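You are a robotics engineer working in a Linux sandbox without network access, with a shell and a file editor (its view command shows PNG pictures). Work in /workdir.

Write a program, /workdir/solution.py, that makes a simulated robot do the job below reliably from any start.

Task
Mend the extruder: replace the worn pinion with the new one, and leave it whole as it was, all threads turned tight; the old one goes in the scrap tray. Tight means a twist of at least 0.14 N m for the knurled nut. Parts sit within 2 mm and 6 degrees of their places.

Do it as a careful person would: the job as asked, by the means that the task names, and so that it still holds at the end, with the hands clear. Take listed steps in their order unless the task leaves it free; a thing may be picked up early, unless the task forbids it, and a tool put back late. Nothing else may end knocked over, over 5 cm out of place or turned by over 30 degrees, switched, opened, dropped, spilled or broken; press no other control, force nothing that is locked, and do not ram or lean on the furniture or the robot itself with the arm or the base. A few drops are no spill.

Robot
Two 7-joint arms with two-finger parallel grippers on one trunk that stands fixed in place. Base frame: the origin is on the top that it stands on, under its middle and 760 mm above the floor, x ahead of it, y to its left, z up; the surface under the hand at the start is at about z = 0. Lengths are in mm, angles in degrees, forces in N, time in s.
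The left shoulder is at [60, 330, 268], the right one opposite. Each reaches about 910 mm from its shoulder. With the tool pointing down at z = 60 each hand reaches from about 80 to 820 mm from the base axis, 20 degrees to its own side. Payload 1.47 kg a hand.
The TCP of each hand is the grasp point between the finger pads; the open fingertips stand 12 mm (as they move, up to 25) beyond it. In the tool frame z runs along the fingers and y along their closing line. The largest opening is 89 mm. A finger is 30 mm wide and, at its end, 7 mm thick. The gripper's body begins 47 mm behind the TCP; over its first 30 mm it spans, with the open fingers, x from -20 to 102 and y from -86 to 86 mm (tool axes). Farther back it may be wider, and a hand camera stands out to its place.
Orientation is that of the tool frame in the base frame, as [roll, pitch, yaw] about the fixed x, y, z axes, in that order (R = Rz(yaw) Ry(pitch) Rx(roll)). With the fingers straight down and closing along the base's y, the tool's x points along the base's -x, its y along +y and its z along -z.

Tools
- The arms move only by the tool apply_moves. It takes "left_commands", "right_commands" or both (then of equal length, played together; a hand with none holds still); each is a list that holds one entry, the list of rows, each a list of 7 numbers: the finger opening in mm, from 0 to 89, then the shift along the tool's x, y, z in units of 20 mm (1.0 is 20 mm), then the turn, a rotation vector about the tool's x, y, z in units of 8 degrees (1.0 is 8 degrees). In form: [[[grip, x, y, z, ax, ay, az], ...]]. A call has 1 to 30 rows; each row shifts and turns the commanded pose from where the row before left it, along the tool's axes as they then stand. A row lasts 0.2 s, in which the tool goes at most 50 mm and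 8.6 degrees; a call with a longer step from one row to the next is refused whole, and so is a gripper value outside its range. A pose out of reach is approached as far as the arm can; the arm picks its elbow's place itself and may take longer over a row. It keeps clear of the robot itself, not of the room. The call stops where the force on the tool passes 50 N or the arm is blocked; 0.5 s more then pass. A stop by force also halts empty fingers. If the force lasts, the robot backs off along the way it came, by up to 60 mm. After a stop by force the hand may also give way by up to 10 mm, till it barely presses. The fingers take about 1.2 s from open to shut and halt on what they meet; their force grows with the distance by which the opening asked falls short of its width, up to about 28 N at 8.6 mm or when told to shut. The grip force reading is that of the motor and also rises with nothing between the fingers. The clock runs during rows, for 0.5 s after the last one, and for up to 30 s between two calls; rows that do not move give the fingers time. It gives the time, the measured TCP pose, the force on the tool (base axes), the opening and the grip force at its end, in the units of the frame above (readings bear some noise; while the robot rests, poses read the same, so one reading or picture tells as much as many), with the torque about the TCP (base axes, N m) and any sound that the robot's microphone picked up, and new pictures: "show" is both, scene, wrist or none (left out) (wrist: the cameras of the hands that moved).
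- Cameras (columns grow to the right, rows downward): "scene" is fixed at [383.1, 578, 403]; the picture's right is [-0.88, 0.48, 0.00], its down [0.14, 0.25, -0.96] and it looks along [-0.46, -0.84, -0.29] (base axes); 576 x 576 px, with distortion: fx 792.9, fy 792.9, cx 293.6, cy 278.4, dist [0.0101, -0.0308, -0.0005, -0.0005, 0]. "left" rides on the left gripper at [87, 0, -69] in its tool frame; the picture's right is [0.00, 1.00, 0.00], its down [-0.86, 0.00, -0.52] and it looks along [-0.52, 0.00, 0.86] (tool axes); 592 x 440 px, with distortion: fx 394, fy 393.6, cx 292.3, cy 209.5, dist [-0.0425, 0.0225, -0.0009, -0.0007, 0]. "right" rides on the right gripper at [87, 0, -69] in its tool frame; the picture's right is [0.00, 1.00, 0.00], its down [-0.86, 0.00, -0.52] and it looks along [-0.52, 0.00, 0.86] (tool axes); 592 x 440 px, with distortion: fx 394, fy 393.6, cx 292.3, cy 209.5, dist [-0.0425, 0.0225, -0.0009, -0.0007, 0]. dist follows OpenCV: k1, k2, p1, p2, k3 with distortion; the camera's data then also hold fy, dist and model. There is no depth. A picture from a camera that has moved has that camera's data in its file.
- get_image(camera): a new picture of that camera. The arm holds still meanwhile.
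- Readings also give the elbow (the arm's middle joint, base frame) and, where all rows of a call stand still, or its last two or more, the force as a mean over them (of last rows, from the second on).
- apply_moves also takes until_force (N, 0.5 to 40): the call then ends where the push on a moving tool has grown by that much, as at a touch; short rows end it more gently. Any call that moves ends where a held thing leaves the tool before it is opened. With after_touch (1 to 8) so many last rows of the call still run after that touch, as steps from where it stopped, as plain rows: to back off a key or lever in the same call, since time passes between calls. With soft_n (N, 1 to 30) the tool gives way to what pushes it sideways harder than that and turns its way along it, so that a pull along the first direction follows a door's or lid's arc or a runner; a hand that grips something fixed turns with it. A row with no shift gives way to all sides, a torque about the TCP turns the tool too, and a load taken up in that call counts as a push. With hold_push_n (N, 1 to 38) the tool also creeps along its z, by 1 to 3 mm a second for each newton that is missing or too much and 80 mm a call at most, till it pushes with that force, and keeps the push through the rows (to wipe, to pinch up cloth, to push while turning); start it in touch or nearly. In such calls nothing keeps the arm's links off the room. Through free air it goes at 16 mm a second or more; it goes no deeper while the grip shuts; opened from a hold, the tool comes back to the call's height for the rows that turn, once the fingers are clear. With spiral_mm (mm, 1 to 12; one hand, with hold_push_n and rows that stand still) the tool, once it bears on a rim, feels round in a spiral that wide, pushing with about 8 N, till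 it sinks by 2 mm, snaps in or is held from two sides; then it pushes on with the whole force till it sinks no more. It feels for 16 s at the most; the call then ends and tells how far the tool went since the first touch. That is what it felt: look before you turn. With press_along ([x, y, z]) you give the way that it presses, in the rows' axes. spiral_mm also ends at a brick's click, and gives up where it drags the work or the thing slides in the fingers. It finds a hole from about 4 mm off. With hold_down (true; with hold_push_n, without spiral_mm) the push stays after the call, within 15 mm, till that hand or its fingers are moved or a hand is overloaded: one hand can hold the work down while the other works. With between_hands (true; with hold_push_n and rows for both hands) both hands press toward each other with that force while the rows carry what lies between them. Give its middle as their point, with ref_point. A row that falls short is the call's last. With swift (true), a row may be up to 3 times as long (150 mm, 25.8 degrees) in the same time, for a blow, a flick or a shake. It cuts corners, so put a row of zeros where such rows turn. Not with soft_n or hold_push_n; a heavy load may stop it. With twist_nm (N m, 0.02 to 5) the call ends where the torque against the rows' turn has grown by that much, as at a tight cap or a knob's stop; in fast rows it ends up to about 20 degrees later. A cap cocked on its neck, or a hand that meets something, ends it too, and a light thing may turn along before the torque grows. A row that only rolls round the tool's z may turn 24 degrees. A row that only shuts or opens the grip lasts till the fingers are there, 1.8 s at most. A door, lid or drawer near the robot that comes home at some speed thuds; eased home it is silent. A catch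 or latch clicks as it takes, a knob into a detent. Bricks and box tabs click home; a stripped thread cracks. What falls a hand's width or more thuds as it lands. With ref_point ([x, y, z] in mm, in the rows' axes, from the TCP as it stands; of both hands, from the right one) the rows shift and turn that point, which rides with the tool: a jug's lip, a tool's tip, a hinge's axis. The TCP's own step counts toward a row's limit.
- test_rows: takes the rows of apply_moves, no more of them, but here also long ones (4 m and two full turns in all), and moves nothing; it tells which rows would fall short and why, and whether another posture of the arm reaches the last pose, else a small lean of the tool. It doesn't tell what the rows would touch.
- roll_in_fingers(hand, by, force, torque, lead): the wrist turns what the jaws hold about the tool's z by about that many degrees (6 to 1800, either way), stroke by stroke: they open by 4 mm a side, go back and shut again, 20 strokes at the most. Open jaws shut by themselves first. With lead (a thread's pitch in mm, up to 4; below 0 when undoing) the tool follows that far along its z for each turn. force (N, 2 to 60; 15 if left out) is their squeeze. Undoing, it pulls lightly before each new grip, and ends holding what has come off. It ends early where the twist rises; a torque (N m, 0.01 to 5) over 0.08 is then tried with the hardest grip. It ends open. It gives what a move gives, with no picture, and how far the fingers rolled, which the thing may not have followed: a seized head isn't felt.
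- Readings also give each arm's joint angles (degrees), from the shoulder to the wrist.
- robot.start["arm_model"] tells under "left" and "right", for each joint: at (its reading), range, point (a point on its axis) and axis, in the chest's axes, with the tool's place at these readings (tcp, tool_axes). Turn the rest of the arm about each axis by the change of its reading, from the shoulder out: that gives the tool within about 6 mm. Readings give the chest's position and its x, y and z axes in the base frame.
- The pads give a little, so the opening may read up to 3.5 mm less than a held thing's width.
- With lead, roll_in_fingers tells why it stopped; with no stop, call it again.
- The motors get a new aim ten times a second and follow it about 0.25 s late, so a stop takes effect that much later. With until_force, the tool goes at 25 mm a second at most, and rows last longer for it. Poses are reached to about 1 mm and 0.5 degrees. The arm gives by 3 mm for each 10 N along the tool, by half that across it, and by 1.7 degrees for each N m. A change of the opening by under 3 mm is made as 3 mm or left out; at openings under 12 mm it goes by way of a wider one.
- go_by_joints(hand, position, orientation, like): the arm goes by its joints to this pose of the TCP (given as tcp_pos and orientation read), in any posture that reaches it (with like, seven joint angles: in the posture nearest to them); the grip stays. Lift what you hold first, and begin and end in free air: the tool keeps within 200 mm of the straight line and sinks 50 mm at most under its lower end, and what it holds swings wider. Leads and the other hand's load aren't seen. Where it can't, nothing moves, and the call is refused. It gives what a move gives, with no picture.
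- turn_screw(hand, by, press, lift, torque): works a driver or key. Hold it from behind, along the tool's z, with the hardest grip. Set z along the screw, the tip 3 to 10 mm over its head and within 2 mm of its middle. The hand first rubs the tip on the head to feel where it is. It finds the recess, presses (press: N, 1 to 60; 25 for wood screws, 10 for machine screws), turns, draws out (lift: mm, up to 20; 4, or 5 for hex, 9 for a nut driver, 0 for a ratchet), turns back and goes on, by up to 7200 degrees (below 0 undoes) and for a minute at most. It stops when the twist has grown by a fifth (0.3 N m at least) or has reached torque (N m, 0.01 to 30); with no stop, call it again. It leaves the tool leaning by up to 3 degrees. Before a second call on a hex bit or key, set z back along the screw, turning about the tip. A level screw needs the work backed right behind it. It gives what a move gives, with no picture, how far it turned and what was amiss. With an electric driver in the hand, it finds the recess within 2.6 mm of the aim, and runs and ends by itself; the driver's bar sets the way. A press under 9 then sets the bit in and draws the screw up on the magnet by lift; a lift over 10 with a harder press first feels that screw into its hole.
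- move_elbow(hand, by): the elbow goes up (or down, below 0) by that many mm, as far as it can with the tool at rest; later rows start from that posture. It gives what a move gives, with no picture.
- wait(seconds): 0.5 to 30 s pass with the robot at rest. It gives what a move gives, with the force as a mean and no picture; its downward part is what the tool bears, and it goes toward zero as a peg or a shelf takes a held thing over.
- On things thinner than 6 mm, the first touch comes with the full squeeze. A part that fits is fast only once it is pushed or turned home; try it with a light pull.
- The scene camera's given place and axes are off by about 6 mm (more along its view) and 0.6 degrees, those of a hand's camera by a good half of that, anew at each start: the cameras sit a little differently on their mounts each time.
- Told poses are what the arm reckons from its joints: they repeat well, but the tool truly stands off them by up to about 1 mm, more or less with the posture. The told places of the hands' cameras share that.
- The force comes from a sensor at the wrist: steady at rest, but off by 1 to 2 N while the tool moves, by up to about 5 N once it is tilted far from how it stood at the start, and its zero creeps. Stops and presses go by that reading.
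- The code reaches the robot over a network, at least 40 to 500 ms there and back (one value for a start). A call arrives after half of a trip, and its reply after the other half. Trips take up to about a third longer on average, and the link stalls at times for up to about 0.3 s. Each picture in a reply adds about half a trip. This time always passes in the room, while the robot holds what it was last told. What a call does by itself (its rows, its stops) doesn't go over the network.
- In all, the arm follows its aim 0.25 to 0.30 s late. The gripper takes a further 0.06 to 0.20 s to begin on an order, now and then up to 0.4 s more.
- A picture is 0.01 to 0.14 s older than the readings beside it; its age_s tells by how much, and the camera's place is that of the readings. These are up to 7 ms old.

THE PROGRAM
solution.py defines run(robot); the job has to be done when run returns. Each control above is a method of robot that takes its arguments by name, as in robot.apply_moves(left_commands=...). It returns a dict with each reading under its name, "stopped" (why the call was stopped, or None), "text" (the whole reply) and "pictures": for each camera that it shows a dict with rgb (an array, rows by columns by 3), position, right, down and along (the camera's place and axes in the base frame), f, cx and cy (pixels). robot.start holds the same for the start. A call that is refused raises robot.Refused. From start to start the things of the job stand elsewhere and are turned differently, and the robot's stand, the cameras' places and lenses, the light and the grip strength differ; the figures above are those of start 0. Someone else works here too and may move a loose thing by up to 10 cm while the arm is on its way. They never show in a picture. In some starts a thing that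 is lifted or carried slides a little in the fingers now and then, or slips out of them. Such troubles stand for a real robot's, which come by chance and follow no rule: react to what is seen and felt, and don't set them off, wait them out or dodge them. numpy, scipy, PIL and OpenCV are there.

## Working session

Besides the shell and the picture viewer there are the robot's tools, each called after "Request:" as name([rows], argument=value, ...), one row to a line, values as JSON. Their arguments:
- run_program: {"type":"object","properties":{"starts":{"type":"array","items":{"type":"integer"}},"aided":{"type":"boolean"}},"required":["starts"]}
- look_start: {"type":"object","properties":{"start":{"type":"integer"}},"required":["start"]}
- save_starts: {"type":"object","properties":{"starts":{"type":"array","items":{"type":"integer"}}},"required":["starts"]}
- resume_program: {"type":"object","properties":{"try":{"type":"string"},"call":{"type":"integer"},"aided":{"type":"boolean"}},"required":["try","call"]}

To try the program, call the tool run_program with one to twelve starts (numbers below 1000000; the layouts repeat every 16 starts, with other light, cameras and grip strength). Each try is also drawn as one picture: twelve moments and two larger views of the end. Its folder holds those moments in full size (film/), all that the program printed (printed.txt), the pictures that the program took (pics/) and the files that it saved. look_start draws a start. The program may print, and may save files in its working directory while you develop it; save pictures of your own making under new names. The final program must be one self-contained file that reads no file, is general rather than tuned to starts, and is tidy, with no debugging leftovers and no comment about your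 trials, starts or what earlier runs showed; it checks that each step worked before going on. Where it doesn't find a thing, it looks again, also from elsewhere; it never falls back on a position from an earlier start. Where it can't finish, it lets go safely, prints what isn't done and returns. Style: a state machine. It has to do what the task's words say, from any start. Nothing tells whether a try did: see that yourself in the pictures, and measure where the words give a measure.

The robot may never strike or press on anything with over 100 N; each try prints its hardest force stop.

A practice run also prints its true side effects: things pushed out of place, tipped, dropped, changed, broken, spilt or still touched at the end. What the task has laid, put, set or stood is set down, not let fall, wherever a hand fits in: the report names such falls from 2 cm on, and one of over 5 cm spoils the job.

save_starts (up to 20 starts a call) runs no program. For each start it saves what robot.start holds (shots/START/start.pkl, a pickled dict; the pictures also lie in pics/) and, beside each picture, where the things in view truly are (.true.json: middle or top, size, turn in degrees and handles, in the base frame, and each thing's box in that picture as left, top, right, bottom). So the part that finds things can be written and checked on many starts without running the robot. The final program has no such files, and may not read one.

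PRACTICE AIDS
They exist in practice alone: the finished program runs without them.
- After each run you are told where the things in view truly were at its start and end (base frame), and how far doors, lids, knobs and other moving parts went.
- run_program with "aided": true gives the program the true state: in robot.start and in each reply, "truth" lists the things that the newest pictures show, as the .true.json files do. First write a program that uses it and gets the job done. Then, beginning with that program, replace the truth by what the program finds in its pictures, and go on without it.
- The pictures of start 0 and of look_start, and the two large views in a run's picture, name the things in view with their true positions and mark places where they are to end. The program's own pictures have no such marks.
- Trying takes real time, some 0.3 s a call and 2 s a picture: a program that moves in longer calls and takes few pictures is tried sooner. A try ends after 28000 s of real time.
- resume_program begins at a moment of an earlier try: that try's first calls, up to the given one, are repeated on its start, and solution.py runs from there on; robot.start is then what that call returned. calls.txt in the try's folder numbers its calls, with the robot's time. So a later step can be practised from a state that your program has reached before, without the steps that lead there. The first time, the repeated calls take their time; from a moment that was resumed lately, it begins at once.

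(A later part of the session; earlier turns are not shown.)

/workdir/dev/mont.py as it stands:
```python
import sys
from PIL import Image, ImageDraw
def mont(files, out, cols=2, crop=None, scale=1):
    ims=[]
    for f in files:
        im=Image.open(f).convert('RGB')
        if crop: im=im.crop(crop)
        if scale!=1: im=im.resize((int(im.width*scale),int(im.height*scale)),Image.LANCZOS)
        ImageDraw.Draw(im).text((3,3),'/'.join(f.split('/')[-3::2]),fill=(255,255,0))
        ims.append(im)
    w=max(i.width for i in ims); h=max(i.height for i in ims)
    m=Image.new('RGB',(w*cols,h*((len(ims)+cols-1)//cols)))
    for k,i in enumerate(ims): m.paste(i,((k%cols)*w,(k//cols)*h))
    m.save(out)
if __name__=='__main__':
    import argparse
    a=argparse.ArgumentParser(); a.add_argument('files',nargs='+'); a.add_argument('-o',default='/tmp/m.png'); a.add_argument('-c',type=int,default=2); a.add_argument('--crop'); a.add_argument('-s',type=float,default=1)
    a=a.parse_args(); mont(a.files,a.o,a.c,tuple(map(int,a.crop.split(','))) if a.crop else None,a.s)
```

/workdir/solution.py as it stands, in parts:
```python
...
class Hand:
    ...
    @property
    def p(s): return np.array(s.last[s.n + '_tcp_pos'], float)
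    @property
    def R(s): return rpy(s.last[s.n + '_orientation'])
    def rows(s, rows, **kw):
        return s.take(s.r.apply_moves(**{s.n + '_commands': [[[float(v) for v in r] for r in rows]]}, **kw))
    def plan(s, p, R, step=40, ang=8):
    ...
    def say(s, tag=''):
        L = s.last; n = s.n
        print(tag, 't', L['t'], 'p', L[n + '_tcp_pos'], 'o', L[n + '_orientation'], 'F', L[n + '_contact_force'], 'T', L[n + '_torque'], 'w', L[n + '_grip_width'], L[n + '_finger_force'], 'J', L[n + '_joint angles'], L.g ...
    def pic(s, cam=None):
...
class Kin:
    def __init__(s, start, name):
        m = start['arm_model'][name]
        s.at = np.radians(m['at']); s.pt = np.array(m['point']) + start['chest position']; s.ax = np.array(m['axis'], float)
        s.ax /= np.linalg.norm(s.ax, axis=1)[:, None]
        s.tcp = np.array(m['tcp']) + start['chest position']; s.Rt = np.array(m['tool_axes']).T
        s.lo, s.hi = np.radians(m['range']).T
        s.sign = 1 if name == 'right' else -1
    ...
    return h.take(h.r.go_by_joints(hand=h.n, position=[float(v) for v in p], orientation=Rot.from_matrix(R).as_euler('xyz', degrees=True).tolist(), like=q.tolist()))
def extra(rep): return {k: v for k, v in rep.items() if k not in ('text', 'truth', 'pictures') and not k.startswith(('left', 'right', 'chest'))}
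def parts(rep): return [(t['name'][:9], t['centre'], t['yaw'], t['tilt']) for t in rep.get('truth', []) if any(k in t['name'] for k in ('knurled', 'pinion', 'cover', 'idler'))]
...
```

```bash
cd /workdir; cat runs/006*/printed.txt | cut -c1-200
```

```text
 t 4.2 p [199.6, -99.8, 200.4] o [-179.8, 0.0, 90.0] F [0.2, 0.0, -0.1] T [0.01, 0.04, 0.0] w 88.9 0.0 J [57.5, -40.2, 1.0, 155.8, 1.0, 64.4, -32.2] 
 6.0 [ 200. -100.  200.] err [-0.2  0.2  0.4] [ 0.   0.2 -0.1] [57.4, -40.1, 1.0, 155.8, 1.0, 64.4, -32.2]
 7.6 [132. -43. 160.] err [-0.2 -0.1  0. ] [0.  0.2 0. ] [63.8, -30.7, 12.0, 156.4, 7.8, 54.1, -20.5]
 8.6 [132. -43. 160.] err [-0.4 -0.5  0. ] [0.1 0.3 0. ] [63.8, -30.9, 11.9, 156.6, 7.9, 54.0, -20.5]
 9.6 [132. -43. 160.] err [-0.3 -0.6  0. ] [0.1 0.3 0. ] [63.8, -30.9, 11.9, 156.6, 7.9, 54.0, -20.5]
 12.2 [132. -43. 160.] err [-0.3 -0.6  0. ] [0.1 0.3 0. ] [63.8, -30.9, 11.9, 156.6, 7.9, 54.0, -20.5]
 13.2 [132. -43. 130.] err [-0.2 -1.  -0.5] [0.  0.3 0. ] [63.7, -27.1, 12.7, 159.4, 8.2, 47.5, -20.6]
 14.2 [132. -43. 130.] err [-0.3 -0.7  0. ] [0.1 0.3 0. ] [63.7, -27.2, 12.7, 159.5, 8.2, 47.4, -20.6]
 16.7 [132. -43. 130.] err [-0.3 -0.7  0. ] [0.1 0.3 0. ] [63.7, -27.2, 12.7, 159.5, 8.2, 47.4, -20.6]
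[0.3, 0, 0] 17.8 [132.3 -43.  130. ] err [-0.6 -0.7  0. ] [0.1 0.3 0. ] [63.7, -27.2, 12.7, 159.5, 8.2, 47.4, -20.6]
[0.3, 0, 0] 18.8 [132.6 -43.  130. ] err [ 0.2 -0.3  0.2] [0.1 0.3 0. ] [63.6, -27.0, 12.5, 159.3, 8.1, 47.4, -20.7]
[0.3, 0, 0] 19.8 [132.9 -43.  130. ] err [-0.1 -0.4  0.1] [0.1 0.3 0. ] [63.6, -27.0, 12.6, 159.3, 8.1, 47.4, -20.7]
[-0.3, 0, 0] 20.7 [132.6 -43.  130. ] err [ 0.2 -0.4  0.1] [0.1 0.3 0. ] [63.6, -27.0, 12.6, 159.3, 8.1, 47.4, -20.7]
[-0.3, 0, 0] 21.8 [132.3 -43.  130. ] err [ 0.5 -0.4  0.1] [0.1 0.3 0. ] [63.6, -27.0, 12.6, 159.3, 8.1, 47.4, -20.7]
[-0.3, 0, 0] 22.8 [132. -43. 130.] err [0.  0.3 0. ] [0.1 0.3 0. ] [63.6, -26.9, 12.7, 159.3, 8.2, 47.3, -20.6]
[0, 0.3, 0] 23.8 [132.  -42.7 130. ] err [0. 0. 0.] [0.1 0.3 0. ] [63.6, -27.0, 12.7, 159.3, 8.2, 47.4, -20.6]
[0, 0.3, 0] 24.8 [132.  -42.4 130. ] err [ 0.  -0.3  0. ] [0.1 0.3 0. ] [63.6, -27.0, 12.7, 159.3, 8.2, 47.4, -20.6]
[0, 0.3, 0] 25.8 [132.  -42.1 130. ] err [ 0.  -0.6  0. ] [0.1 0.3 0. ] [63.6, -27.0, 12.7, 159.3, 8.2, 47.4, -20.6]
[0, -1, 0] 26.8 [132.  -43.1 130. ] err [0.  0.4 0. ] [0.1 0.3 0. ] [63.6, -27.0, 12.7, 159.3, 8.2, 47.4, -20.6]
[0, -1, 0] 27.8 [132.  -44.1 130. ] err [ 0.4 -0.4  0. ] [0.1 0.3 0. ] [63.6, -27.3, 12.6, 159.6, 8.2, 47.5, -20.7]
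[0, 0, -1] 28.8 [132.  -44.1 129. ] err [ 0.5  0.  -0.3] [-0.1 -0.1  0. ] [63.5, -27.0, 13.0, 159.6, 7.8, 47.2, -20.2]
[0, 0, -1] 29.8 [132.  -44.1 128. ] err [ 0.5 -0.1 -0.4] [-0.1 -0.2  0. ] [63.5, -26.9, 13.1, 159.6, 7.8, 46.9, -20.1]
[0, 0, 1] 30.9 [132.  -44.1 129. ] err [ 0.3  0.2 -0.2] [-0.1 -0.2  0. ] [63.5, -27.1, 13.0, 159.6, 7.8, 47.2, -20.1]
yaw 32.5 [132.  -44.1 129. ] err [ 0.3 -0.4 -0.6] [-0.09 -0.05 -0.3 ] [52.0, -28.9, 25.0, 159.4, 15.8, 48.4, 33.8]
yaw 34.2 [132.  -44.1 129. ] err [ 0.4  0.1 -0.1] [ 0.19 -0.12 -0.1 ] [35.8, -34.4, 41.6, 158.6, 28.4, 51.9, 113.8]
 35.9 [132.  -44.1 129. ] err [ 0.3 -0.1 -0.4] [ 0.19 -0.12  0.2 ] [35.9, -34.4, 41.5, 158.6, 28.4, 51.9, 113.5]
yaw 37.7 [132.  -44.1 129. ] err [ 0.5  0.  -0.2] [-0.05  0.09  0.2 ] [52.4, -28.8, 24.5, 159.3, 15.6, 48.4, 33.5]
yaw 39.5 [132.  -44.1 129. ] err [ 0.7 -0.2 -0.1] [-0.01  0.22  0.4 ] [70.0, -26.7, 6.0, 159.7, 3.9, 47.0, -47.7]
 41.1 [132.  -44.1 129. ] err [ 0.5 -0.1  0.1] [-0.01  0.22  0.1 ] [69.9, -26.7, 6.1, 159.6, 4.0, 47.0, -47.5]
yaw 42.9 [132.  -44.1 129. ] err [ 0.  -0.3  0.2] [ 0.   0.  -0.1] [52.6, -28.8, 24.4, 159.3, 15.5, 48.4, 33.9]
yaw 44.7 [132.  -44.1 129. ] err [ 0.  -0.4  0. ] [ 0.19 -0.12 -0.1 ] [36.3, -34.3, 41.2, 158.7, 28.1, 51.8, 114.1]
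 46.3 [132.  -44.1 129. ] err [ 0.1 -0.5  0. ] [ 0.19 -0.12  0.1 ] [36.3, -34.2, 41.1, 158.7, 28.0, 51.8, 113.8]
yaw 48.2 [132.  -44.1 129. ] err [ 0.1 -0.4  0.1] [-0.05  0.09  0.2 ] [52.8, -28.8, 24.1, 159.3, 15.3, 48.4, 33.7]
yaw 50.0 [132.  -44.1 129. ] err [-0.2 -0.4 -0.1] [-0.   0.   0.1] [68.6, -26.8, 7.7, 159.7, 4.7, 47.0, -47.8]
 51.6 [132.  -44.1 129. ] err [ 0.  -0.2  0. ] [-0.09 -0.05 -0.2 ] [68.5, -26.8, 7.8, 159.7, 4.7, 47.0, -47.6]
yaw 53.4 [132.  -44.1 129. ] err [ 0.2 -0.5 -0.3] [ 0.09  0.05 -0.1 ] [53.0, -28.8, 23.9, 159.5, 15.3, 48.1, 33.9]
yaw 55.2 [132.  -44.1 129. ] err [ 0.2 -0.1 -0.2] [ 0.04  0.14 -0.1 ] [36.4, -33.8, 40.9, 158.5, 27.7, 51.8, 114.2]
 56.9 [132.  -44.1 129. ] err [ 0.1 -0.3 -0.3] [ 0.04  0.14 -0.1 ] [36.5, -33.8, 40.8, 158.6, 27.8, 51.8, 114.2]
yaw 58.6 [132.  -44.1 129. ] err [ 0.2 -0.2 -0.1] [-0.22 -0.01  0.4 ] [52.9, -28.5, 24.1, 159.2, 15.0, 48.4, 33.8]
yaw 60.5 [132.  -44.1 129. ] err [-0.2 -0.3 -0.1] [-0.26 -0.15  0.2 ] [68.6, -26.6, 7.8, 159.6, 4.5, 47.1, -47.6]
 62.0 [132.  -44.1 129. ] err [-0.2 -0.4 -0.1] [-0.26 -0.15 -0.1 ] [68.5, -26.6, 7.9, 159.6, 4.5, 47.2, -47.4]
```

```bash
cd /workdir; cat > dev/lib0.py <<'EOF'
import numpy as np, json, pickle
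from scipy.spatial.transform import Rotation as Rot
np.set_printoptions(precision=2, suppress=True, linewidth=160)

def rpy(o): return Rot.from_euler('xyz', o, degrees=True).as_matrix()
def down(yaw, tilt=0.0):
    return rpy([180, 0, yaw]) @ Rot.from_euler('y', tilt, degrees=True).as_matrix()
START0 = pickle.load(open('/workdir/shots/0/start.pkl', 'rb')) if False else None

class Hand:
    def __init__(s, robot, name, shared):
        s.r, s.n, s.sh = robot, name, shared
        s.grip = s.last[name + '_grip_width'] if s.last[name + '_finger_force'] < 10 else 0.0
        s.grip = min(s.grip, 89)
        s.cp, s.cR = s.p, s.R
    @property
    def last(s): return s.sh['last']
    def take(s, rep):
        s.sh['last'] = {**s.sh['last'], **rep}
        return rep
    @property
    def p(s): return np.array(s.last[s.n + '_tcp_pos'], float)
    @property
    def R(s): return rpy(s.last[s.n + '_orientation'])
    @property
    def F(s): return np.array(s.last[s.n + '_contact_force'], float)
    @property
    def w(s): return s.last[s.n + '_grip_width']
    def sync(s): s.cp, s.cR = s.p, s.R
    def rows(s, rows, **kw):
        return s.take(s.r.apply_moves(**{s.n + '_commands': [[[float(v) for v in r] for r in rows]]}, **kw))
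    def plan(s, p, R, step=40, ang=8):
        p0, R0 = s.cp, s.cR
        rv = Rot.from_matrix(R0.T @ R).as_rotvec()
        n = int(max(1, np.ceil(np.linalg.norm(p - p0) / step), np.ceil(np.degrees(np.linalg.norm(rv)) / ang)))
        out = []
        for i in range(n):
            Ri = R0 @ Rot.from_rotvec(rv * i / n).as_matrix()
            out.append([s.grip, *(Ri.T @ (p - p0) / n / 20), *(np.degrees(rv) / n / 8)])
        return out
    def go(s, p=None, R=None, grip=None, step=40, ang=8, rest=0, **kw):
        if grip is not None: s.grip = grip
        p = s.cp if p is None else np.array(p, float); R = s.cR if R is None else R
        rows = s.plan(p, R, step, ang) + [[s.grip, 0, 0, 0, 0, 0, 0]] * rest
        p0 = s.cp
        while rows:
            rep = s.rows(rows[:30], **kw); rows = rows[30:]
            if rep['stopped']:
                print('STOP', rep['stopped'][:110])
                d = p - p0
                s.cp = p0 + d * ((s.p - p0) @ d) / max(d @ d, 1e-9)
                if not np.allclose(R, s.cR): s.sync()
                return rep
        s.cp, s.cR = p, R
        return rep
    def by(s, d, **kw): return s.go(s.cp + d, **kw)
    def roll(s, deg, dz=0, per=23, **kw):
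        n = int(np.ceil(abs(deg) / per))
        rep = s.rows([[s.grip, 0, 0, -dz / n / 20, 0, 0, -deg / n / 8]] * n, **kw)
        if rep['stopped']:
            print('STOP', rep['stopped'][:150])
            a = Rot.from_matrix(s.cR.T @ s.R).as_rotvec()[2]
            s.cR = s.cR @ Rot.from_rotvec([0, 0, a]).as_matrix()
        else:
            s.cp = s.cp - dz * s.cR[:, 2]; s.cR = s.cR @ Rot.from_euler('z', -deg, degrees=True).as_matrix()
        return rep
    def set(s, g, **kw):
        s.grip = g
        return s.rows([[g, 0, 0, 0, 0, 0, 0]], **kw)
    def say(s, tag='', J=False):
        L = s.last; n = s.n
        print(tag, 't', L['t'], 'p', L[n + '_tcp_pos'], 'o', L[n + '_orientation'], 'F', L[n + '_contact_force'], 'T', L[n + '_torque'], 'w', L[n + '_grip_width'], L[n + '_finger_force'], L[n + '_joint angles'] if J else '')
    def pic(s, cam=None):
        return s.r.get_image(camera=cam or s.n)

def hands(robot):
    sh = {'last': dict(robot.start)}
    return Hand(robot, 'left', sh), Hand(robot, 'right', sh)
def truth(rep, name):
    return [t for t in rep.get('truth', []) if t['name'] == name]

MODEL = MODEL_TEXT
class Kin:
    def __init__(s, name):
        m = MODEL[name]; ch = np.array([0, 0, 268.])
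        s.at = np.radians(m['at']); s.pt = np.array(m['point']) + ch; s.ax = np.array(m['axis'], float)
        s.ax /= np.linalg.norm(s.ax, axis=1)[:, None]
        s.tcp = np.array(m['tcp']) + ch; s.Rt = np.array(m['tool_axes']).T
        s.lo, s.hi = np.radians(m['range']).T
        s.sign = 1 if name == 'right' else -1
    def fk(s, q):
        R = np.eye(3); t = np.zeros(3); P = []; A = []
        for i in range(7):
            P.append(R @ s.pt[i] + t); A.append(R @ s.ax[i])
            Ri = Rot.from_rotvec(s.ax[i] * (q[i] - s.at[i])).as_matrix()
            t = R @ (s.pt[i] - Ri @ s.pt[i]) + t; R = R @ Ri
        return R @ s.tcp + t, R @ s.Rt, np.array(P), np.array(A)
    def ik(s, p, R):
        d = p - 150 * R[:, 2] - s.pt[0]
        b = np.arctan2(d[1], d[0]); yaw = np.arctan2(R[1, 0], R[0, 0])
        q = np.array([s.sign * b, -0.5, 0, 2.4, 0, 1.1, s.sign * ((b - yaw + np.pi) % (2 * np.pi) - np.pi)])
        for _ in range(60):
            p1, R1, P, A = s.fk(q)
            e = np.r_[(p - p1) / 200, Rot.from_matrix(R @ R1.T).as_rotvec()]
            J = np.vstack([np.cross(A, p1 - P).T / 200, A.T]); J[:, 2] = 0
            dq = J.T @ np.linalg.solve(J @ J.T + 1e-4 * np.eye(6), e)
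            q = q + dq * min(1, 0.3 / max(np.abs(dq).max(), 1e-9))
            if np.abs(e).max() < 1e-3: break
        return np.degrees(q), np.abs(e).max() < 1e-2

def jgo(h, p, R):
    q, ok = Kin(h.n).ik(np.array(p, float), R)
    rep = h.take(h.r.go_by_joints(hand=h.n, position=[float(v) for v in p], orientation=Rot.from_matrix(R).as_euler('xyz', degrees=True).tolist(), like=q.tolist()))
    h.cp, h.cR = np.array(p, float), R
    return rep
def extra(rep): return {k: v for k, v in rep.items() if k not in ('text', 'truth', 'pictures') and not k.startswith(('left', 'right', 'chest'))}
def parts(rep): return ' '.join(f"{t['name'].replace('extruder ', '')[:6]}{[int(v) for v in t['centre']]}{t['yaw']:.0f}/{t['tilt']}".replace(' ', '') for t in rep.get('truth', []) if any(k in t['name'] for k in ('knurled', 'pinion', 'extruder', 'idler')))
EOF
python3 - <<'EOF'
import pickle
m=pickle.load(open('shots/0/start.pkl','rb'))['arm_model']
s=open('dev/lib0.py').read().replace('MODEL_TEXT',repr(m))
s='\n'.join(l for l in s.split('\n') if not l.startswith('START0'))
open('dev/lib0.py','w').write(s)
EOF
cat > dev/e4.py <<'EOF'
def run(robot):
    L, R = hands(robot)
    L.go([380, 200, 340])
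    jgo(R, [180, -100, 200], down(45)); R.go([132, -43, 140], down(-45), grip=32)
    R.go([132, -43, 103]); R.say()
    for i in range(26):
        R.set(0)
        R.roll(180, 0.4); f0 = R.F; tq = R.last['right_torque'][2]
        R.by([0, 0, 1.5], rest=2); z = R.p[2]; f1 = R.F
        print(i, R.last['t'], 'w', R.w, 'F', f0, tq, 'pull', f1, z, parts(R.last))
        if i % 6 == 5 or f1[2] > -1.0: print(parts(R.pic()))
        if f1[2] > -0.7 and i > 3: break
        R.by([0, 0, -1.5]); R.set(32); R.roll(-180)
EOF
cat dev/lib0.py dev/e4.py > solution.py
```

```text
(no output)
```

Request:
run_program(starts=[0], aided=true)

```text
start 0: the program ran to its end; ended at 129 s after 75 calls; force stops 0; side effects: ex nut1 is still touched; picture: runs/007_start0/film.png
truly, at the start (base frame, mm): pinion middle [199.0, -37.0, 9.0], turned 158.0 degrees; extruder cover middle [132.0, -73.0, 72.0], turned -90.0 degrees; knurled nut middle [132.0, -43.0, 83.0], turned -90.0 degrees; knurled nut middle [132.0, -103.0, 83.0], turned -90.0 degrees; bench power supply power switch middle [398.0, -350.0, 64.0], turned to -12.0 degrees (shut -12.0, open 12.0); reflow hot plate start button middle [411.0, -508.0, 23.0], slid to -0.0 (shut 0.0, open 3.0); reflow hot plate power switch middle [410.0, -542.0, 22.0], turned to -12.0 degrees (shut -12.0, open 12.0); blinker board middle [300.0, -480.0, 4.0], turned -102.0 degrees; wire reel middle [370.0, -580.0, 14.0], turned -90.0 degrees; small monitor power switch middle [565.0, 95.0, 109.0], turned to -12.0 degrees (shut -12.0, open 12.0); red test lead middle [361.0, -371.0, 15.0]; red banana plug middle [343.0, -330.0, 33.0], turned -90.0 degrees; sensor board middle [235.0, -460.0, 4.0], turned -85.0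 degrees; reflow hot plate middle [490.0, -490.0, 32.0], turned -90.0 degrees; bench power supply volts dial middle [394.0, -288.0, 62.0], turned to 0.0 degrees (shut 0.0, open 270.0); bench power supply middle [481.0, -310.0, 75.0], turned -90.0 degrees
truly, at the end (base frame, mm): pinion middle [199.0, -37.0, 9.0], turned 158.0 degrees; extruder cover middle [132.0, -73.0, 72.0], turned -89.0 degrees; knurled nut middle [132.0, -44.0, 90.0], turned -89.0 degrees; knurled nut middle [132.0, -103.0, 83.0], turned -89.0 degrees; scrap top [51.0, -197.0, 4.0], turned -80.0 degrees; extruder body middle [132.0, -73.0, 45.0], turned -89.0 degrees; driver board middle [255.0, -10.0, 4.0], turned -82.0 degrees; lithium cell middle [248.0, -131.0, 9.0], turned -85.0 degrees; scrap tray middle [51.0, -197.0, 11.0], turned -80.0 degrees; flux brush middle [215.0, -210.0, 10.0], turned -90.0 degrees; solder reel middle [262.0, 90.0, 36.0], turned -90.0 degrees; lithium cell middle [311.0, -141.0, 9.0], turned -85.0 degrees; plywood tag middle [345.0, -20.0, 3.0], turned -96.0 degrees; test cradle clamp middle [300.0, -243.0, 87.0], turned to 105.0 degrees (shut 0.0, open 105.0); small monitor middle [565.0, 305.0, 160.0], turned -90.0 degrees; soldering station power switch middle [310.0, 146.0, 59.0], turned to -12.0 degrees (shut -12.0, open 12.0)
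truly, parts that move: bench power supply power switch turns from -12 (shut) to 12 (open) degrees: -12 at the start, -12 to -12 on the way, -12 at the end; reflow hot plate start button slides from 0 (shut) to 3 (open) mm: -0 at the start, -0 to -0 on the way, -0 at the end; reflow hot plate power switch turns from -12 (shut) to 12 (open) degrees: -12 at the start, -12 to -12 on the way, -12 at the end; small monitor power switch turns from -12 (shut) to 12 (open) degrees: -12 at the start, -12 to -12 on the way, -12 at the end; bench power supply volts dial turns from 0 (shut) to 270 (open) degrees: 0 at the start, 0 to 0 on the way, 0 at the end; soldering station power switch turns from -12 (shut) to 12 (open) degrees: -12 at the start, -12 to -12 on the way, -12 at the end; test cradle clamp turns from 0 (shut) to 105 (open) degrees: 105 at the start, 105 to 105 on the way, 105 at the end
0, 103.7] o [-179.9, -0.1, -44.7] F [-0.4, 0.3, 0.0] T [-0.04, -0.06, 0.01] w 31.9 0.0 
0 15.3 w 21.1 F [0.  0.4 0.2] 0.03 pull [ 0.8  1.1 -4.3] 103.8 pinion[199,-37,9]158/0 cover[132,-73,72]-89/0 knurle[132,-43,84]90/0 knurle[133,-103,83]-89/0 body[132,-73,45]-89/0
1 25.1 w 21.1 F [-0.3  0.7  0.4] 0.02 pull [ 0.   0.4 -2.9] 104.6 pinion[199,-37,9]158/0 cover[132,-73,72]-89/0 knurle[132,-43,84]-90/0 knurle[133,-103,83]-89/0 body[132,-73,45]-89/0
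2 35.4 w 21.1 F [-0.1  0.7  0. ] 0.02 pull [ 0.2  0.2 -3. ] 105.8 pinion[199,-37,9]158/0 cover[132,-73,72]-89/0 knurle[132,-43,84]90/0 knurle[133,-103,83]-89/0 body[132,-73,45]-89/0
3 45.4 w 21.1 F [-0.6  0.6  0.6] 0.01 pull [ 0.   0.5 -2.5] 106.4 pinion[199,-37,9]158/0 cover[132,-73,72]-89/0 knurle[132,-43,85]-90/0 knurle[133,-103,83]-89/0 body[132,-73,45]-89/0
4 55.5 w 21.1 F [0.2 1.6 0.2] 0.01 pull [ 0.9  0.2 -4.4] 106.9 pinion[199,-37,9]158/0 cover[132,-73,72]-89/0 knurle[132,-43,85]90/0 knurle[133,-103,83]-89/0 body[132,-73,45]-89/0
5 65.6 w 21.1 F [0.7 0.3 0.2] 0.01 pull [ 0.3 -0.1 -4.4] 107.8 pinion[199,-37,9]158/0 cover[132,-74,72]-89/1 knurle[131,-44,86]-90/1 knurle[132,-104,83]-89/1 body[132,-73,45]-89/1
pinion[199,-37,9]158/0 cover[132,-74,73]-89/1 knurle[131,-44,86]-90/0 knurle[132,-104,83]-89/1 body[132,-73,46]-89/1
6 76.1 w 21.1 F [-0.3  1.1  0.5] 0.02 pull [ 1.2  0.1 -4.6] 108.9 pinion[199,-37,9]158/0 cover[132,-73,72]-89/1 knurle[132,-44,86]90/0 knurle[133,-104,83]-89/0 body[132,-73,45]-89/0
7 86.1 w 21.1 F [0.2 1.6 0.1] 0.02 pull [ 1.   0.5 -4.7] 109.4 pinion[199,-37,9]158/0 cover[132,-74,72]-90/0 knurle[132,-44,87]-90/0 knurle[132,-104,83]-90/0 body[132,-73,45]-90/0
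8 97.1 w 21.1 F [ 1.   1.3 -0.5] 0.0 pull [ 1.4 -0.9 -4.9] 111.5 pinion[199,-37,9]158/0 cover[132,-74,74]-89/1 knurle[131,-44,89]91/1 knurle[132,-104,84]-89/1 body[132,-73,47]-89/1
9 108.0 w 21.1 F [-0.4  0.9  0.2] 0.0 pull [ 0.5  0.3 -4.5] 110.9 pinion[199,-37,9]158/0 cover[132,-74,72]-89/1 knurle[132,-44,88]-90/1 knurle[133,-104,83]-89/1 body[132,-73,45]-89/1
10 118.0 w 21.1 F [0.  0.7 0.1] -0.02 pull [ 0.2  0.1 -2.7] 111.9 pinion[199,-37,9]158/0 cover[132,-73,72]-89/0 knurle[132,-43,87]91/0 knurle[132,-103,83]-89/0 body[132,-73,45]-89/0
11 128.2 w 21.1 F [-0.6  1.1 -0.3] 0.0 pull [-0.2  0.5 -0.6] 114.2 pinion[199,-37,9]158/0 cover[132,-73,72]-89/0 knurle[132,-44,90]-89/0 knurle[132,-103,83]-89/0 body[132,-73,45]-89/0
pinion[199,-37,9]158/0 cover[132,-73,72]-89/0 knurle[132,-43,90]-89/0 knurle[132,-103,83]-89/0 body[132,-73,45]-89/0
```

```bash
cd /workdir; cat runs/007*/printed.txt | cut -c1-250 | head -12
```

```text
 t 9.9 p [132.2, -43.0, 103.7] o [-179.9, -0.1, -44.7] F [-0.4, 0.3, 0.0] T [-0.04, -0.06, 0.01] w 31.9 0.0 
0 15.3 w 21.1 F [0.  0.4 0.2] 0.03 pull [ 0.8  1.1 -4.3] 103.8 pinion[199,-37,9]158/0 cover[132,-73,72]-89/0 knurle[132,-43,84]90/0 knurle[133,-103,83]-89/0 body[132,-73,45]-89/0
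1 25.1 w 21.1 F [-0.3  0.7  0.4] 0.02 pull [ 0.   0.4 -2.9] 104.6 pinion[199,-37,9]158/0 cover[132,-73,72]-89/0 knurle[132,-43,84]-90/0 knurle[133,-103,83]-89/0 body[132,-73,45]-89/0
2 35.4 w 21.1 F [-0.1  0.7  0. ] 0.02 pull [ 0.2  0.2 -3. ] 105.8 pinion[199,-37,9]158/0 cover[132,-73,72]-89/0 knurle[132,-43,84]90/0 knurle[133,-103,83]-89/0 body[132,-73,45]-89/0
3 45.4 w 21.1 F [-0.6  0.6  0.6] 0.01 pull [ 0.   0.5 -2.5] 106.4 pinion[199,-37,9]158/0 cover[132,-73,72]-89/0 knurle[132,-43,85]-90/0 knurle[133,-103,83]-89/0 body[132,-73,45]-89/0
4 55.5 w 21.1 F [0.2 1.6 0.2] 0.01 pull [ 0.9  0.2 -4.4] 106.9 pinion[199,-37,9]158/0 cover[132,-73,72]-89/0 knurle[132,-43,85]90/0 knurle[133,-103,83]-89/0 body[132,-73,45]-89/0
5 65.6 w 21.1 F [0.7 0.3 0.2] 0.01 pull [ 0.3 -0.1 -4.4] 107.8 pinion[199,-37,9]158/0 cover[132,-74,72]-89/1 knurle[131,-44,86]-90/1 knurle[132,-104,83]-89/1 body[132,-73,45]-89/1
pinion[199,-37,9]158/0 cover[132,-74,73]-89/1 knurle[131,-44,86]-90/0 knurle[132,-104,83]-89/1 body[132,-73,46]-89/1
6 76.1 w 21.1 F [-0.3  1.1  0.5] 0.02 pull [ 1.2  0.1 -4.6] 108.9 pinion[199,-37,9]158/0 cover[132,-73,72]-89/1 knurle[132,-44,86]90/0 knurle[133,-104,83]-89/0 body[132,-73,45]-89/0
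7 86.1 w 21.1 F [0.2 1.6 0.1] 0.02 pull [ 1.   0.5 -4.7] 109.4 pinion[199,-37,9]158/0 cover[132,-74,72]-90/0 knurle[132,-44,87]-90/0 knurle[132,-104,83]-90/0 body[132,-73,45]-90/0
8 97.1 w 21.1 F [ 1.   1.3 -0.5] 0.0 pull [ 1.4 -0.9 -4.9] 111.5 pinion[199,-37,9]158/0 cover[132,-74,74]-89/1 knurle[131,-44,89]91/1 knurle[132,-104,84]-89/1 body[132,-73,47]-89/1
9 108.0 w 21.1 F [-0.4  0.9  0.2] 0.0 pull [ 0.5  0.3 -4.5] 110.9 pinion[199,-37,9]158/0 cover[132,-74,72]-89/1 knurle[132,-44,88]-90/1 knurle[133,-104,83]-89/1 body[132,-73,45]-89/1
```

```bash
cd /workdir; cat > dev/e5.py <<'EOF'
def setdown(R, xy, z, yaw, op):
    R.go([*xy, 150], down(yaw)); R.go([*xy, z + 6]); R.go([*xy, z - 4], step=1, until_force=3); R.say('set')
    R.set(op); R.by([0, 0, 40]); R.go([*xy, 150])
def run(robot):
    L, R = hands(robot)
    R.by([0, 0, 30]); R.say(); print(parts(R.pic()))
    setdown(R, (160, 40), 25, 90, 32)
    R.go([132, -103, 150], down(-45), grip=32); print(parts(R.pic()))
    R.go([132, -103, 103]); R.say(J=True)
    for i in range(16):
        n = 8
        z0 = R.p[2]
        R.set(0); z1 = R.p[2]
        R.roll(180, 0.4); z2 = R.p[2]
        if i >= 9:
            R.by([0, 0, 1.5], rest=2); f1 = R.F; print('pull', f1, R.p[2])
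            if f1[2] > -1: break
            R.by([0, 0, -1.5])
        R.set(32); z3 = R.p[2]; R.roll(-180)
        print(i, R.last['t'], z0, z1, z2, z3, R.p, R.cp)
    R.by([0, 0, 30]); print(parts(R.pic()))
    setdown(R, (160, 80), 25, 90, 32)
    R.go([132, -73, 150], down(90), grip=42); print(parts(R.pic()))
    R.go([132, -73, 94]); R.say(); R.set(0); R.say(); R.pic()
    R.by([0, 0, 10], step=2); R.say(); R.by([0, 0, 30]); R.say(); print(parts(R.pic()))
    setdown(R, (100, 140), 25, 90, 42)
    R.go([132, -70, 120], down(90), grip=60); print(parts(R.pic()))
    R.go([132, -120, 120], down(90)); R.pic()
    R.go([132, -70, 120], down(0)); R.pic()
    R.go([70 + 62, -70, 120], down(0, -25)); R.pic()
EOF
cat dev/lib0.py dev/e5.py > solution.py
```

```text
(no output)
```

Request:
resume_program(try="007_start0", call=75, aided=true)

```text
start 0: the program ran to its end; ended at 279 s after 92 calls; force stops 0; side effects: none; picture: runs/008_start0/film.png
truly, at the start (base frame, mm): pinion middle [199.0, -37.0, 9.0], turned 158.0 degrees; extruder cover middle [132.0, -73.0, 72.0], turned -90.0 degrees; knurled nut middle [132.0, -43.0, 83.0], turned -90.0 degrees; knurled nut middle [132.0, -103.0, 83.0], turned -90.0 degrees; bench power supply power switch middle [398.0, -350.0, 64.0], turned to -12.0 degrees (shut -12.0, open 12.0); reflow hot plate start button middle [411.0, -508.0, 23.0], slid to -0.0 (shut 0.0, open 3.0); reflow hot plate power switch middle [410.0, -542.0, 22.0], turned to -12.0 degrees (shut -12.0, open 12.0); blinker board middle [300.0, -480.0, 4.0], turned -102.0 degrees; wire reel middle [370.0, -580.0, 14.0], turned -90.0 degrees; small monitor power switch middle [565.0, 95.0, 109.0], turned to -12.0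 degrees (shut -12.0, open 12.0); red test lead middle [361.0, -371.0, 15.0]; red banana plug middle [343.0, -330.0, 33.0], turned -90.0 degrees; sensor board middle [235.0, -460.0, 4.0], turned -85.0 degrees; reflow hot plate middle [490.0, -490.0, 32.0], turned -90.0 degrees; bench power supply volts dial middle [394.0, -288.0, 62.0], turned to 0.0 degrees (shut 0.0, open 270.0); bench power supply middle [481.0, -310.0, 75.0], turned -90.0 degrees
truly, at the end (base frame, mm): idler roller middle [131.0, -87.0, 58.0], turned -90.0 degrees; pinion middle [199.0, -37.0, 9.0], turned 158.0 degrees; extruder cover middle [100.0, 140.0, 4.0], turned -90.0 degrees; knurled nut middle [159.0, 39.0, 7.0], turned -134.0 degrees; knurled nut middle [160.0, 81.0, 7.0], turned -135.0 degrees; worn pinion middle [132.0, -70.0, 59.0], turned -90.0 degrees; scrap top [51.0, -197.0, 4.0], turned -80.0 degrees; extruder body middle [132.0, -73.0, 45.0], turned -90.0 degrees; lithium cell middle [248.0, -131.0, 9.0], turned -85.0 degrees; driver board middle [255.0, -10.0, 4.0], turned -82.0 degrees; scrap tray middle [51.0, -197.0, 11.0], turned -80.0 degrees; flux brush middle [215.0, -210.0, 10.0], turned -90.0 degrees; lithium cell middle [311.0, -141.0, 9.0], turned -85.0 degrees; solder reel middle [262.0, 90.0, 36.0], turned -90.0 degrees; test cradle clamp middle [300.0, -243.0, 87.0], turned to 105.0 degrees (shut 0.0, open 105.0); plywood tag middle [345.0, -20.0, 3.0], turned -96.0 degrees
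truly, parts that move: bench power supply power switch turns from -12 (shut) to 12 (open) degrees: -12 at the start, -12 to -12 on the way, -12 at the end; reflow hot plate start button slides from 0 (shut) to 3 (open) mm: -0 at the start, -0 to -0 on the way, -0 at the end; reflow hot plate power switch turns from -12 (shut) to 12 (open) degrees: -12 at the start, -12 to -12 on the way, -12 at the end; small monitor power switch turns from -12 (shut) to 12 (open) degrees: -12 at the start, -12 to -12 on the way, -12 at the end; bench power supply volts dial turns from 0 (shut) to 270 (open) degrees: 0 at the start, 0 to 0 on the way, 0 at the end; soldering station power switch turns from -12 (shut) to 12 (open) degrees: -12 at the start, -12 to -12 on the way, -12 at the end; test cradle clamp turns from 0 (shut) to 105 (open) degrees: 105 at the start, 105 to 105 on the way, 105 at the end
89/0
 t 143.8 p [131.5, -103.5, 102.6] o [179.9, -0.3, -45.1] F [-0.2, 0.3, 0.0] T [-0.06, -0.04, 0.0] w 31.7 0.1 [49.0, -41.3, 28.7, 170.8, 24.3, 49.6, 100.1]
0 151.7 102.6 103.0 103.8 103.7 [ 131.5 -103.   103.5] [ 132.  -103.   103.4]
1 159.3 103.5 103.7 104.6 104.4 [ 131.4 -102.8  104.4] [ 132.  -103.   103.8]
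2 167.1 104.4 104.4 105.2 105.2 [ 131.6 -103.4  105.4] [ 132.  -103.   104.2]
3 174.9 105.4 105.5 106.2 106.0 [ 131.8 -103.3  106.7] [ 132.  -103.   104.6]
4 182.8 106.7 105.6 107.0 106.8 [ 131.7 -102.8  107.4] [ 132. -103.  105.]
5 190.9 107.4 107.3 108.1 108.0 [ 131.8 -102.9  108. ] [ 132.  -103.   105.4]
6 198.4 108.0 108.1 108.8 108.5 [ 131.6 -103.1  108.8] [ 132.  -103.   105.8]
7 206.7 108.8 108.9 109.5 109.4 [ 131.6 -103.1  109.3] [ 132.  -103.   106.2]
8 214.7 109.3 109.4 110.1 110.1 [ 132.  -103.5  110.6] [ 132.  -103.   106.6]
pull [ 3.6  1.1 -2.6] 111.6
9 224.8 110.6 110.5 111.6 111.4 [ 132.  -103.1  110.6] [ 132. -103.  107.]
pull [ 1.   0.7 -2.9] 111.8
10 235.1 110.6 111.0 111.9 112.0 [ 131.8 -102.7  112.2] [ 132.  -103.   107.4]
pull [0.9 0.2 0. ] 113.9
pinion[199,-37,9]158/0 cover[132,-73,72]-90/0 knurle[159,39,7]-134/0 knurle[130,-103,119]-90/0 body[132,-73,45]-90/0
STOP stopped in row 8 (right hand): the force on the tool changed by as much as was asked; the commanded pose now l
set t 247.4 p [159.8, 80.8, 31.4] o [179.9, 0.1, 89.8] F [-0.4, 0.2, 0.8] T [-0.06, -0.05, 0.0] w 21.1 27.6 
pinion[199,-37,9]158/0 cover[132,-73,72]-90/0 knurle[159,39,7]-134/0 knurle[160,81,7]-135/0 body[132,-73,45]-90/0
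 t 254.5 p [131.5, -72.7, 93.8] o [179.8, 0.2, 89.8] F [0.0, 0.0, 0.3] T [-0.01, 0.0, 0.01] w 41.6 0.1 
 t 256.1 p [131.8, -72.6, 94.1] o [179.7, 0.1, 89.8] F [1.8, 0.6, 0.7] T [-0.04, -0.06, 0.0] w 29.9 28.6 
 t 258.2 p [132.1, -73.1, 104.3] o [179.8, 0.1, 89.8] F [0.0, 0.5, -0.1] T [-0.07, -0.02, -0.01] w 29.9 27.8 
 t 259.2 p [131.6, -72.6, 134.5] o [179.7, 0.1, 89.8] F [-0.1, 0.6, 0.2] T [-0.08, -0.03, 0.0] w 29.9 28.2 
pinion[199,-37,9]158/0 cover[131,-73,113]-90/0 knurle[159,39,7]-134/0 knurle[160,81,7]-135/0 wornp[132,-70,59]-90/0 body[132,-73,45]-90/0
STOP stopped in row 9 (right hand): the force on the tool changed by as much as was asked; the commanded pose now l
set t 265.6 p [100.0, 140.7, 25.9] o [179.9, 0.0, 89.8] F [-0.1, 0.6, 0.5] T [-0.1, -0.01, 0.0] w 29.9 28.1 
idler[131,-87,58]-90/0 pinion[199,-37,9]158/0 cover[100,140,4]-90/0 knurle[159,39,7]-134/0 knurle[160,81,7]-135/0 wornp[132,-70,59]-90/0 body[132,-73,45]-90/0
```

```bash
cd /workdir; ls runs; cat runs/008*/printed.txt | cut -c1-250 | head -22
```

```text
002_start1
003_start4
004_start0
005_start0
006_start0
007_start0
008_start0
 t 129.6 p [131.9, -43.8, 143.9] o [180.0, -0.1, 135.0] F [-0.3, 0.2, -0.3] T [-0.02, -0.05, 0.0] w 21.1 28.0 
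pinion[199,-37,9]158/0 cover[132,-73,72]-89/0 knurle[131,-44,120]-89/0 knurle[132,-103,83]-89/0 body[132,-73,45]-89/0
STOP stopped in row 3 (right hand): the force on the tool changed by as much as was asked; the commanded pose now l
set t 134.7 p [159.8, 40.6, 31.1] o [180.0, 0.0, 90.3] F [-0.3, 0.3, 0.5] T [-0.06, -0.05, 0.0] w 21.1 27.5 
pinion[199,-37,9]158/0 cover[132,-73,72]-89/0 knurle[159,39,7]-134/0 knurle[132,-103,83]-89/0 body[132,-73,45]-89/0
 t 143.8 p [131.5, -103.5, 102.6] o [179.9, -0.3, -45.1] F [-0.2, 0.3, 0.0] T [-0.06, -0.04, 0.0] w 31.7 0.1 [49.0, -41.3, 28.7, 170.8, 24.3, 49.6, 100.1]
0 151.7 102.6 103.0 103.8 103.7 [ 131.5 -103.   103.5] [ 132.  -103.   103.4]
1 159.3 103.5 103.7 104.6 104.4 [ 131.4 -102.8  104.4] [ 132.  -103.   103.8]
2 167.1 104.4 104.4 105.2 105.2 [ 131.6 -103.4  105.4] [ 132.  -103.   104.2]
3 174.9 105.4 105.5 106.2 106.0 [ 131.8 -103.3  106.7] [ 132.  -103.   104.6]
4 182.8 106.7 105.6 107.0 106.8 [ 131.7 -102.8  107.4] [ 132. -103.  105.]
5 190.9 107.4 107.3 108.1 108.0 [ 131.8 -102.9  108. ] [ 132.  -103.   105.4]
6 198.4 108.0 108.1 108.8 108.5 [ 131.6 -103.1  108.8] [ 132.  -103.   105.8]
7 206.7 108.8 108.9 109.5 109.4 [ 131.6 -103.1  109.3] [ 132.  -103.   106.2]
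8 214.7 109.3 109.4 110.1 110.1 [ 132.  -103.5  110.6] [ 132.  -103.   106.6]
pull [ 3.6  1.1 -2.6] 111.6
9 224.8 110.6 110.5 111.6 111.4 [ 132.  -103.1  110.6] [ 132. -103.  107.]
pull [ 1.   0.7 -2.9] 111.8
10 235.1 110.6 111.0 111.9 112.0 [ 131.8 -102.7  112.2] [ 132.  -103.   107.4]
pull [0.9 0.2 0. ] 113.9
pinion[199,-37,9]158/0 cover[132,-73,72]-90/0 knurle[159,39,7]-134/0 knurle[130,-103,119]-90/0 body[132,-73,45]-90/0
STOP stopped in row 8 (right hand): the force on the tool changed by as much as was asked; the commanded pose now l
```

```bash
cd /workdir; ls runs/008_start0/pics/*right.png; python3 dev/mont.py $(ls runs/008_start0/pics/*right.png | tail -n 6)
```

```text
runs/008_start0/pics/097_right.png
runs/008_start0/pics/099_right.png
runs/008_start0/pics/109_right.png
runs/008_start0/pics/172_right.png
runs/008_start0/pics/181_right.png
runs/008_start0/pics/184_right.png
runs/008_start0/pics/187_right.png
runs/008_start0/pics/196_right.png
runs/008_start0/pics/198_right.png
runs/008_start0/pics/200_right.png
runs/008_start0/pics/202_right.png
```

View /tmp/m.png

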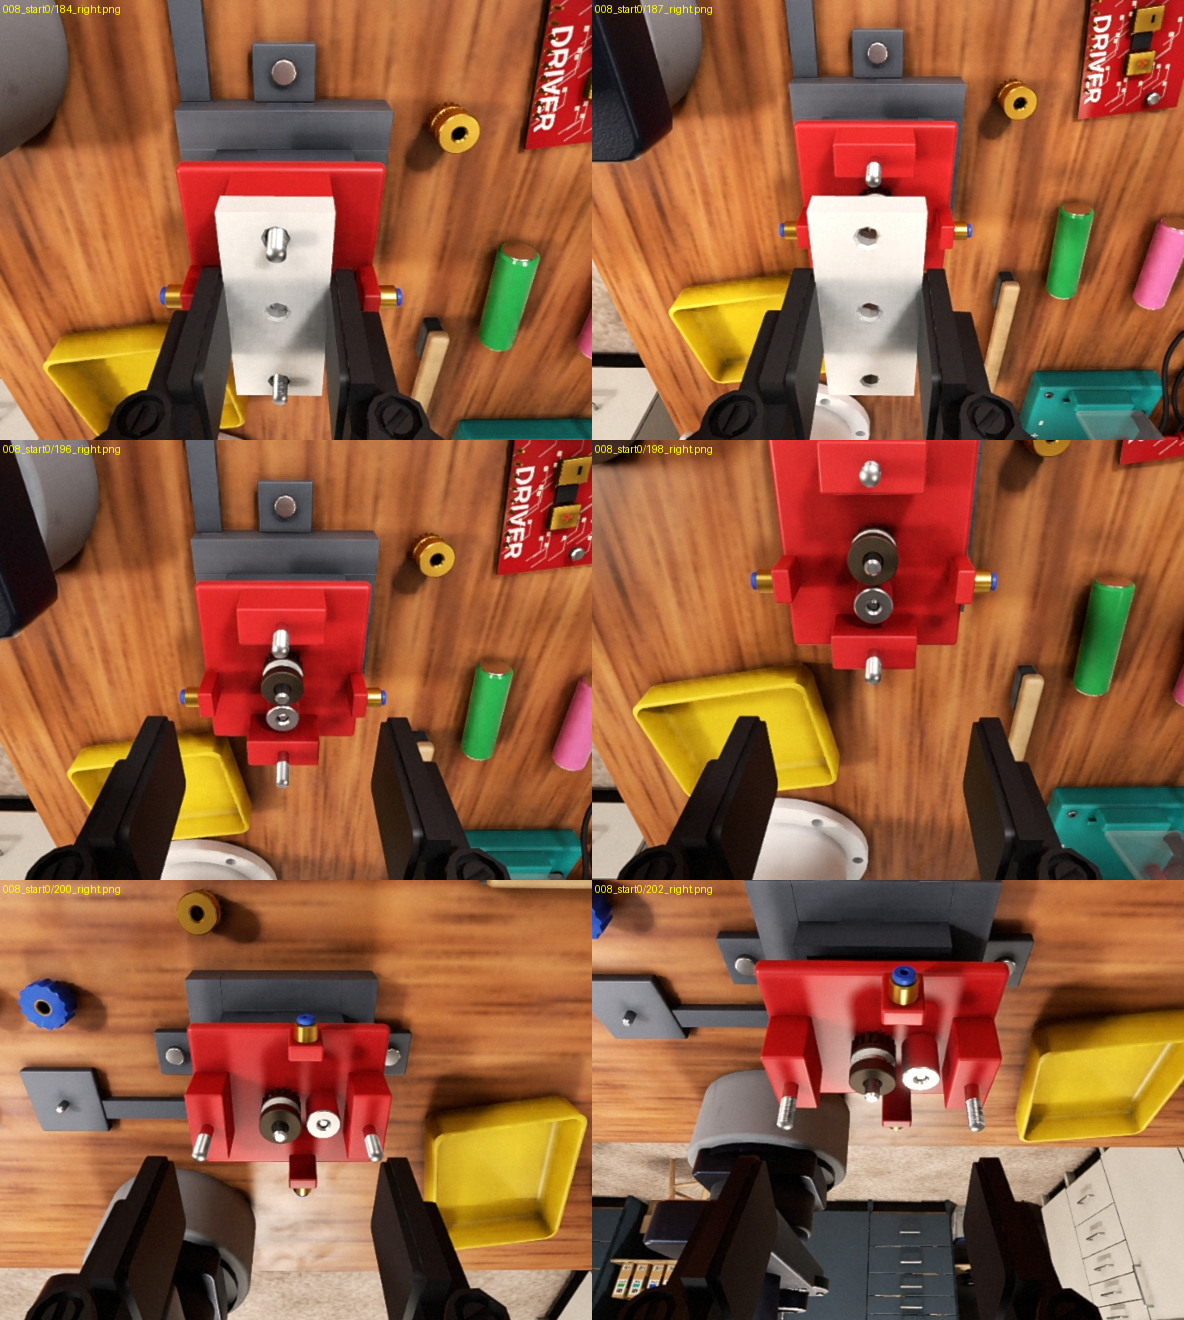

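```bash
cd /workdir; python3 - <<'EOF'
from PIL import Image
d='runs/008_start0/pics/'
im=Image.new('RGB',(1260,1100))
def put(f,b,s,xy): 
    c=Image.open(d+f).crop(b); im.paste(c.resize((c.width*s,c.height*s),Image.LANCZOS),xy)
put('198_right.png',(240,70,320,200),5,(0,0))
put('202_right.png',(235,135,375,255),6,(410,0))
put('184_right.png',(420,95,490,165),6,(0,670))
put('200_right.png',(170,5,230,65),6,(430,730))
put('184_right.png',(245,215,310,280),6,(800,725))
im.save('/tmp/z.png')
EOF
```

```text
(no output)
```

View /tmp/z.png

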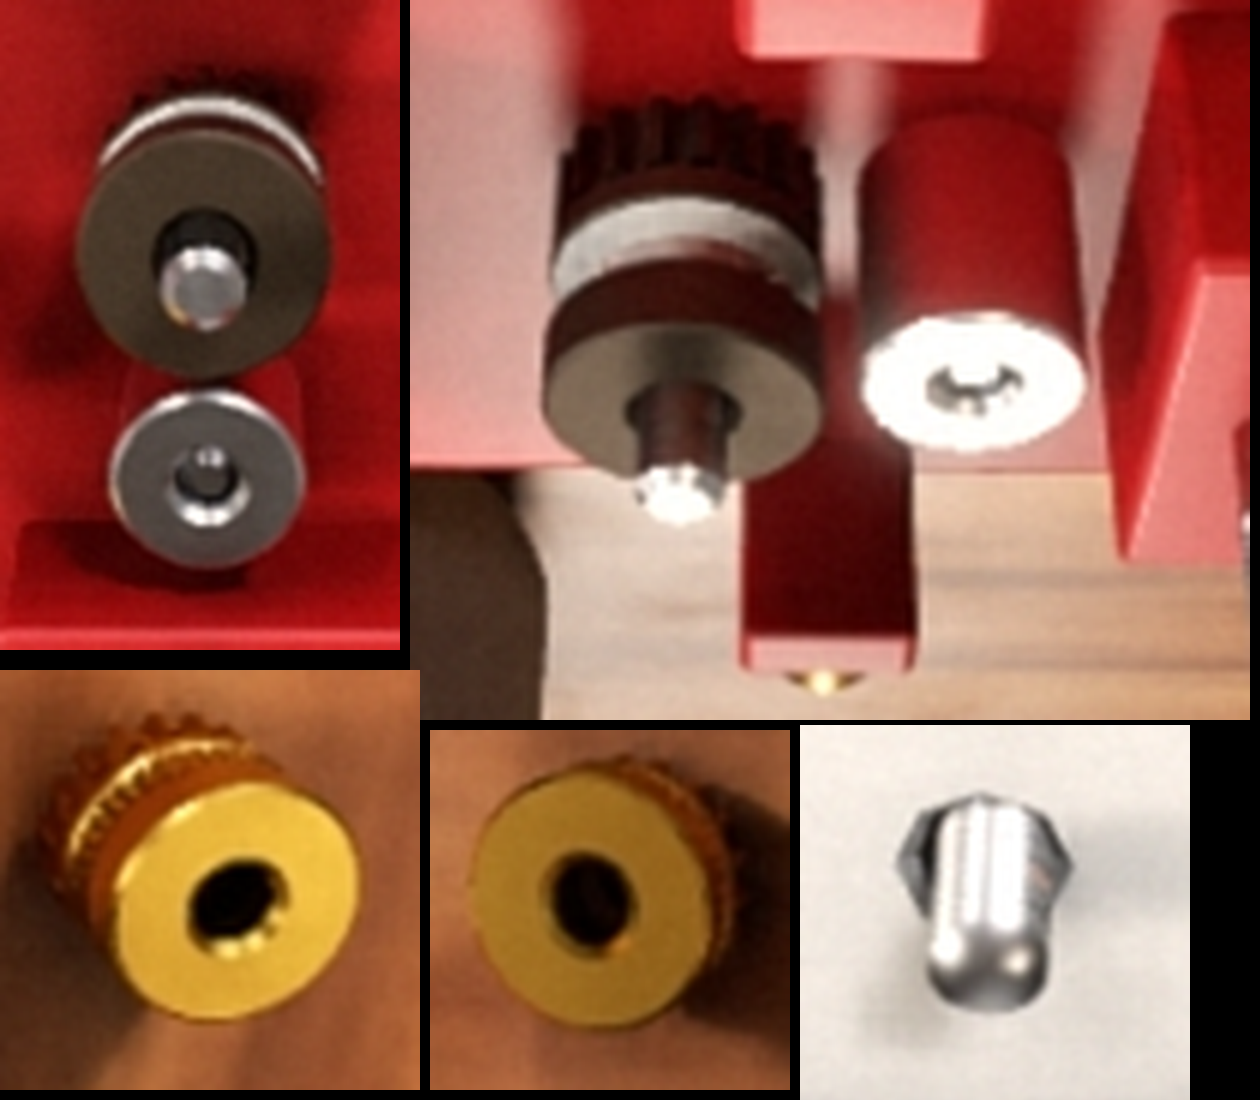

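```bash
cd /workdir; tail -n 3 runs/008_start0/calls.txt; cat > dev/e6.py <<'EOF'
def run(robot):
    L, R = hands(robot)
    R.go([132, -70, 125], down(90), grip=26); R.go([132, -70, 80]); R.say()
    R.set(0); R.say(); R.pic()
    for i in range(6):
        R.by([0, 0, 2 if i < 3 else 6]); R.say(); print(parts(R.last))
    print(parts(R.pic()))
    R.go([132, -70, 150]); R.go([132, -120, 130]); print(parts(R.pic()))
    R.go([132, -120, 170]); R.go([70, -190, 170], down(90)); R.say(J=True); R.pic()
    R.go([51, -197, 170]); R.say(J=True)
    R.go([51, -197, 45]); R.say(J=True)
    R.go([51, -197, 25], step=1, until_force=3); R.say(); R.set(26); R.by([0, 0, 130]); print(parts(R.pic()))
    R.go([199, -130, 170]); R.go([199, -37, 150]); R.go([199, -37, 30]); R.say(); R.set(0); R.say(); print(parts(R.pic()))
    R.go([199, -37, 130]); R.go([132, -70, 130]); print(parts(R.pic()))
    R.go([132, -70, 108]); R.say(); print(parts(R.pic()))
    R.go([132, -70, 75], step=1, until_force=4); R.say(); print(parts(R.pic()))
EOF
cat dev/lib0.py dev/e6.py > solution.py
```

```text
165 277.0 s get_image
166 278.6 s apply_moves
167 278.9 s get_image
```

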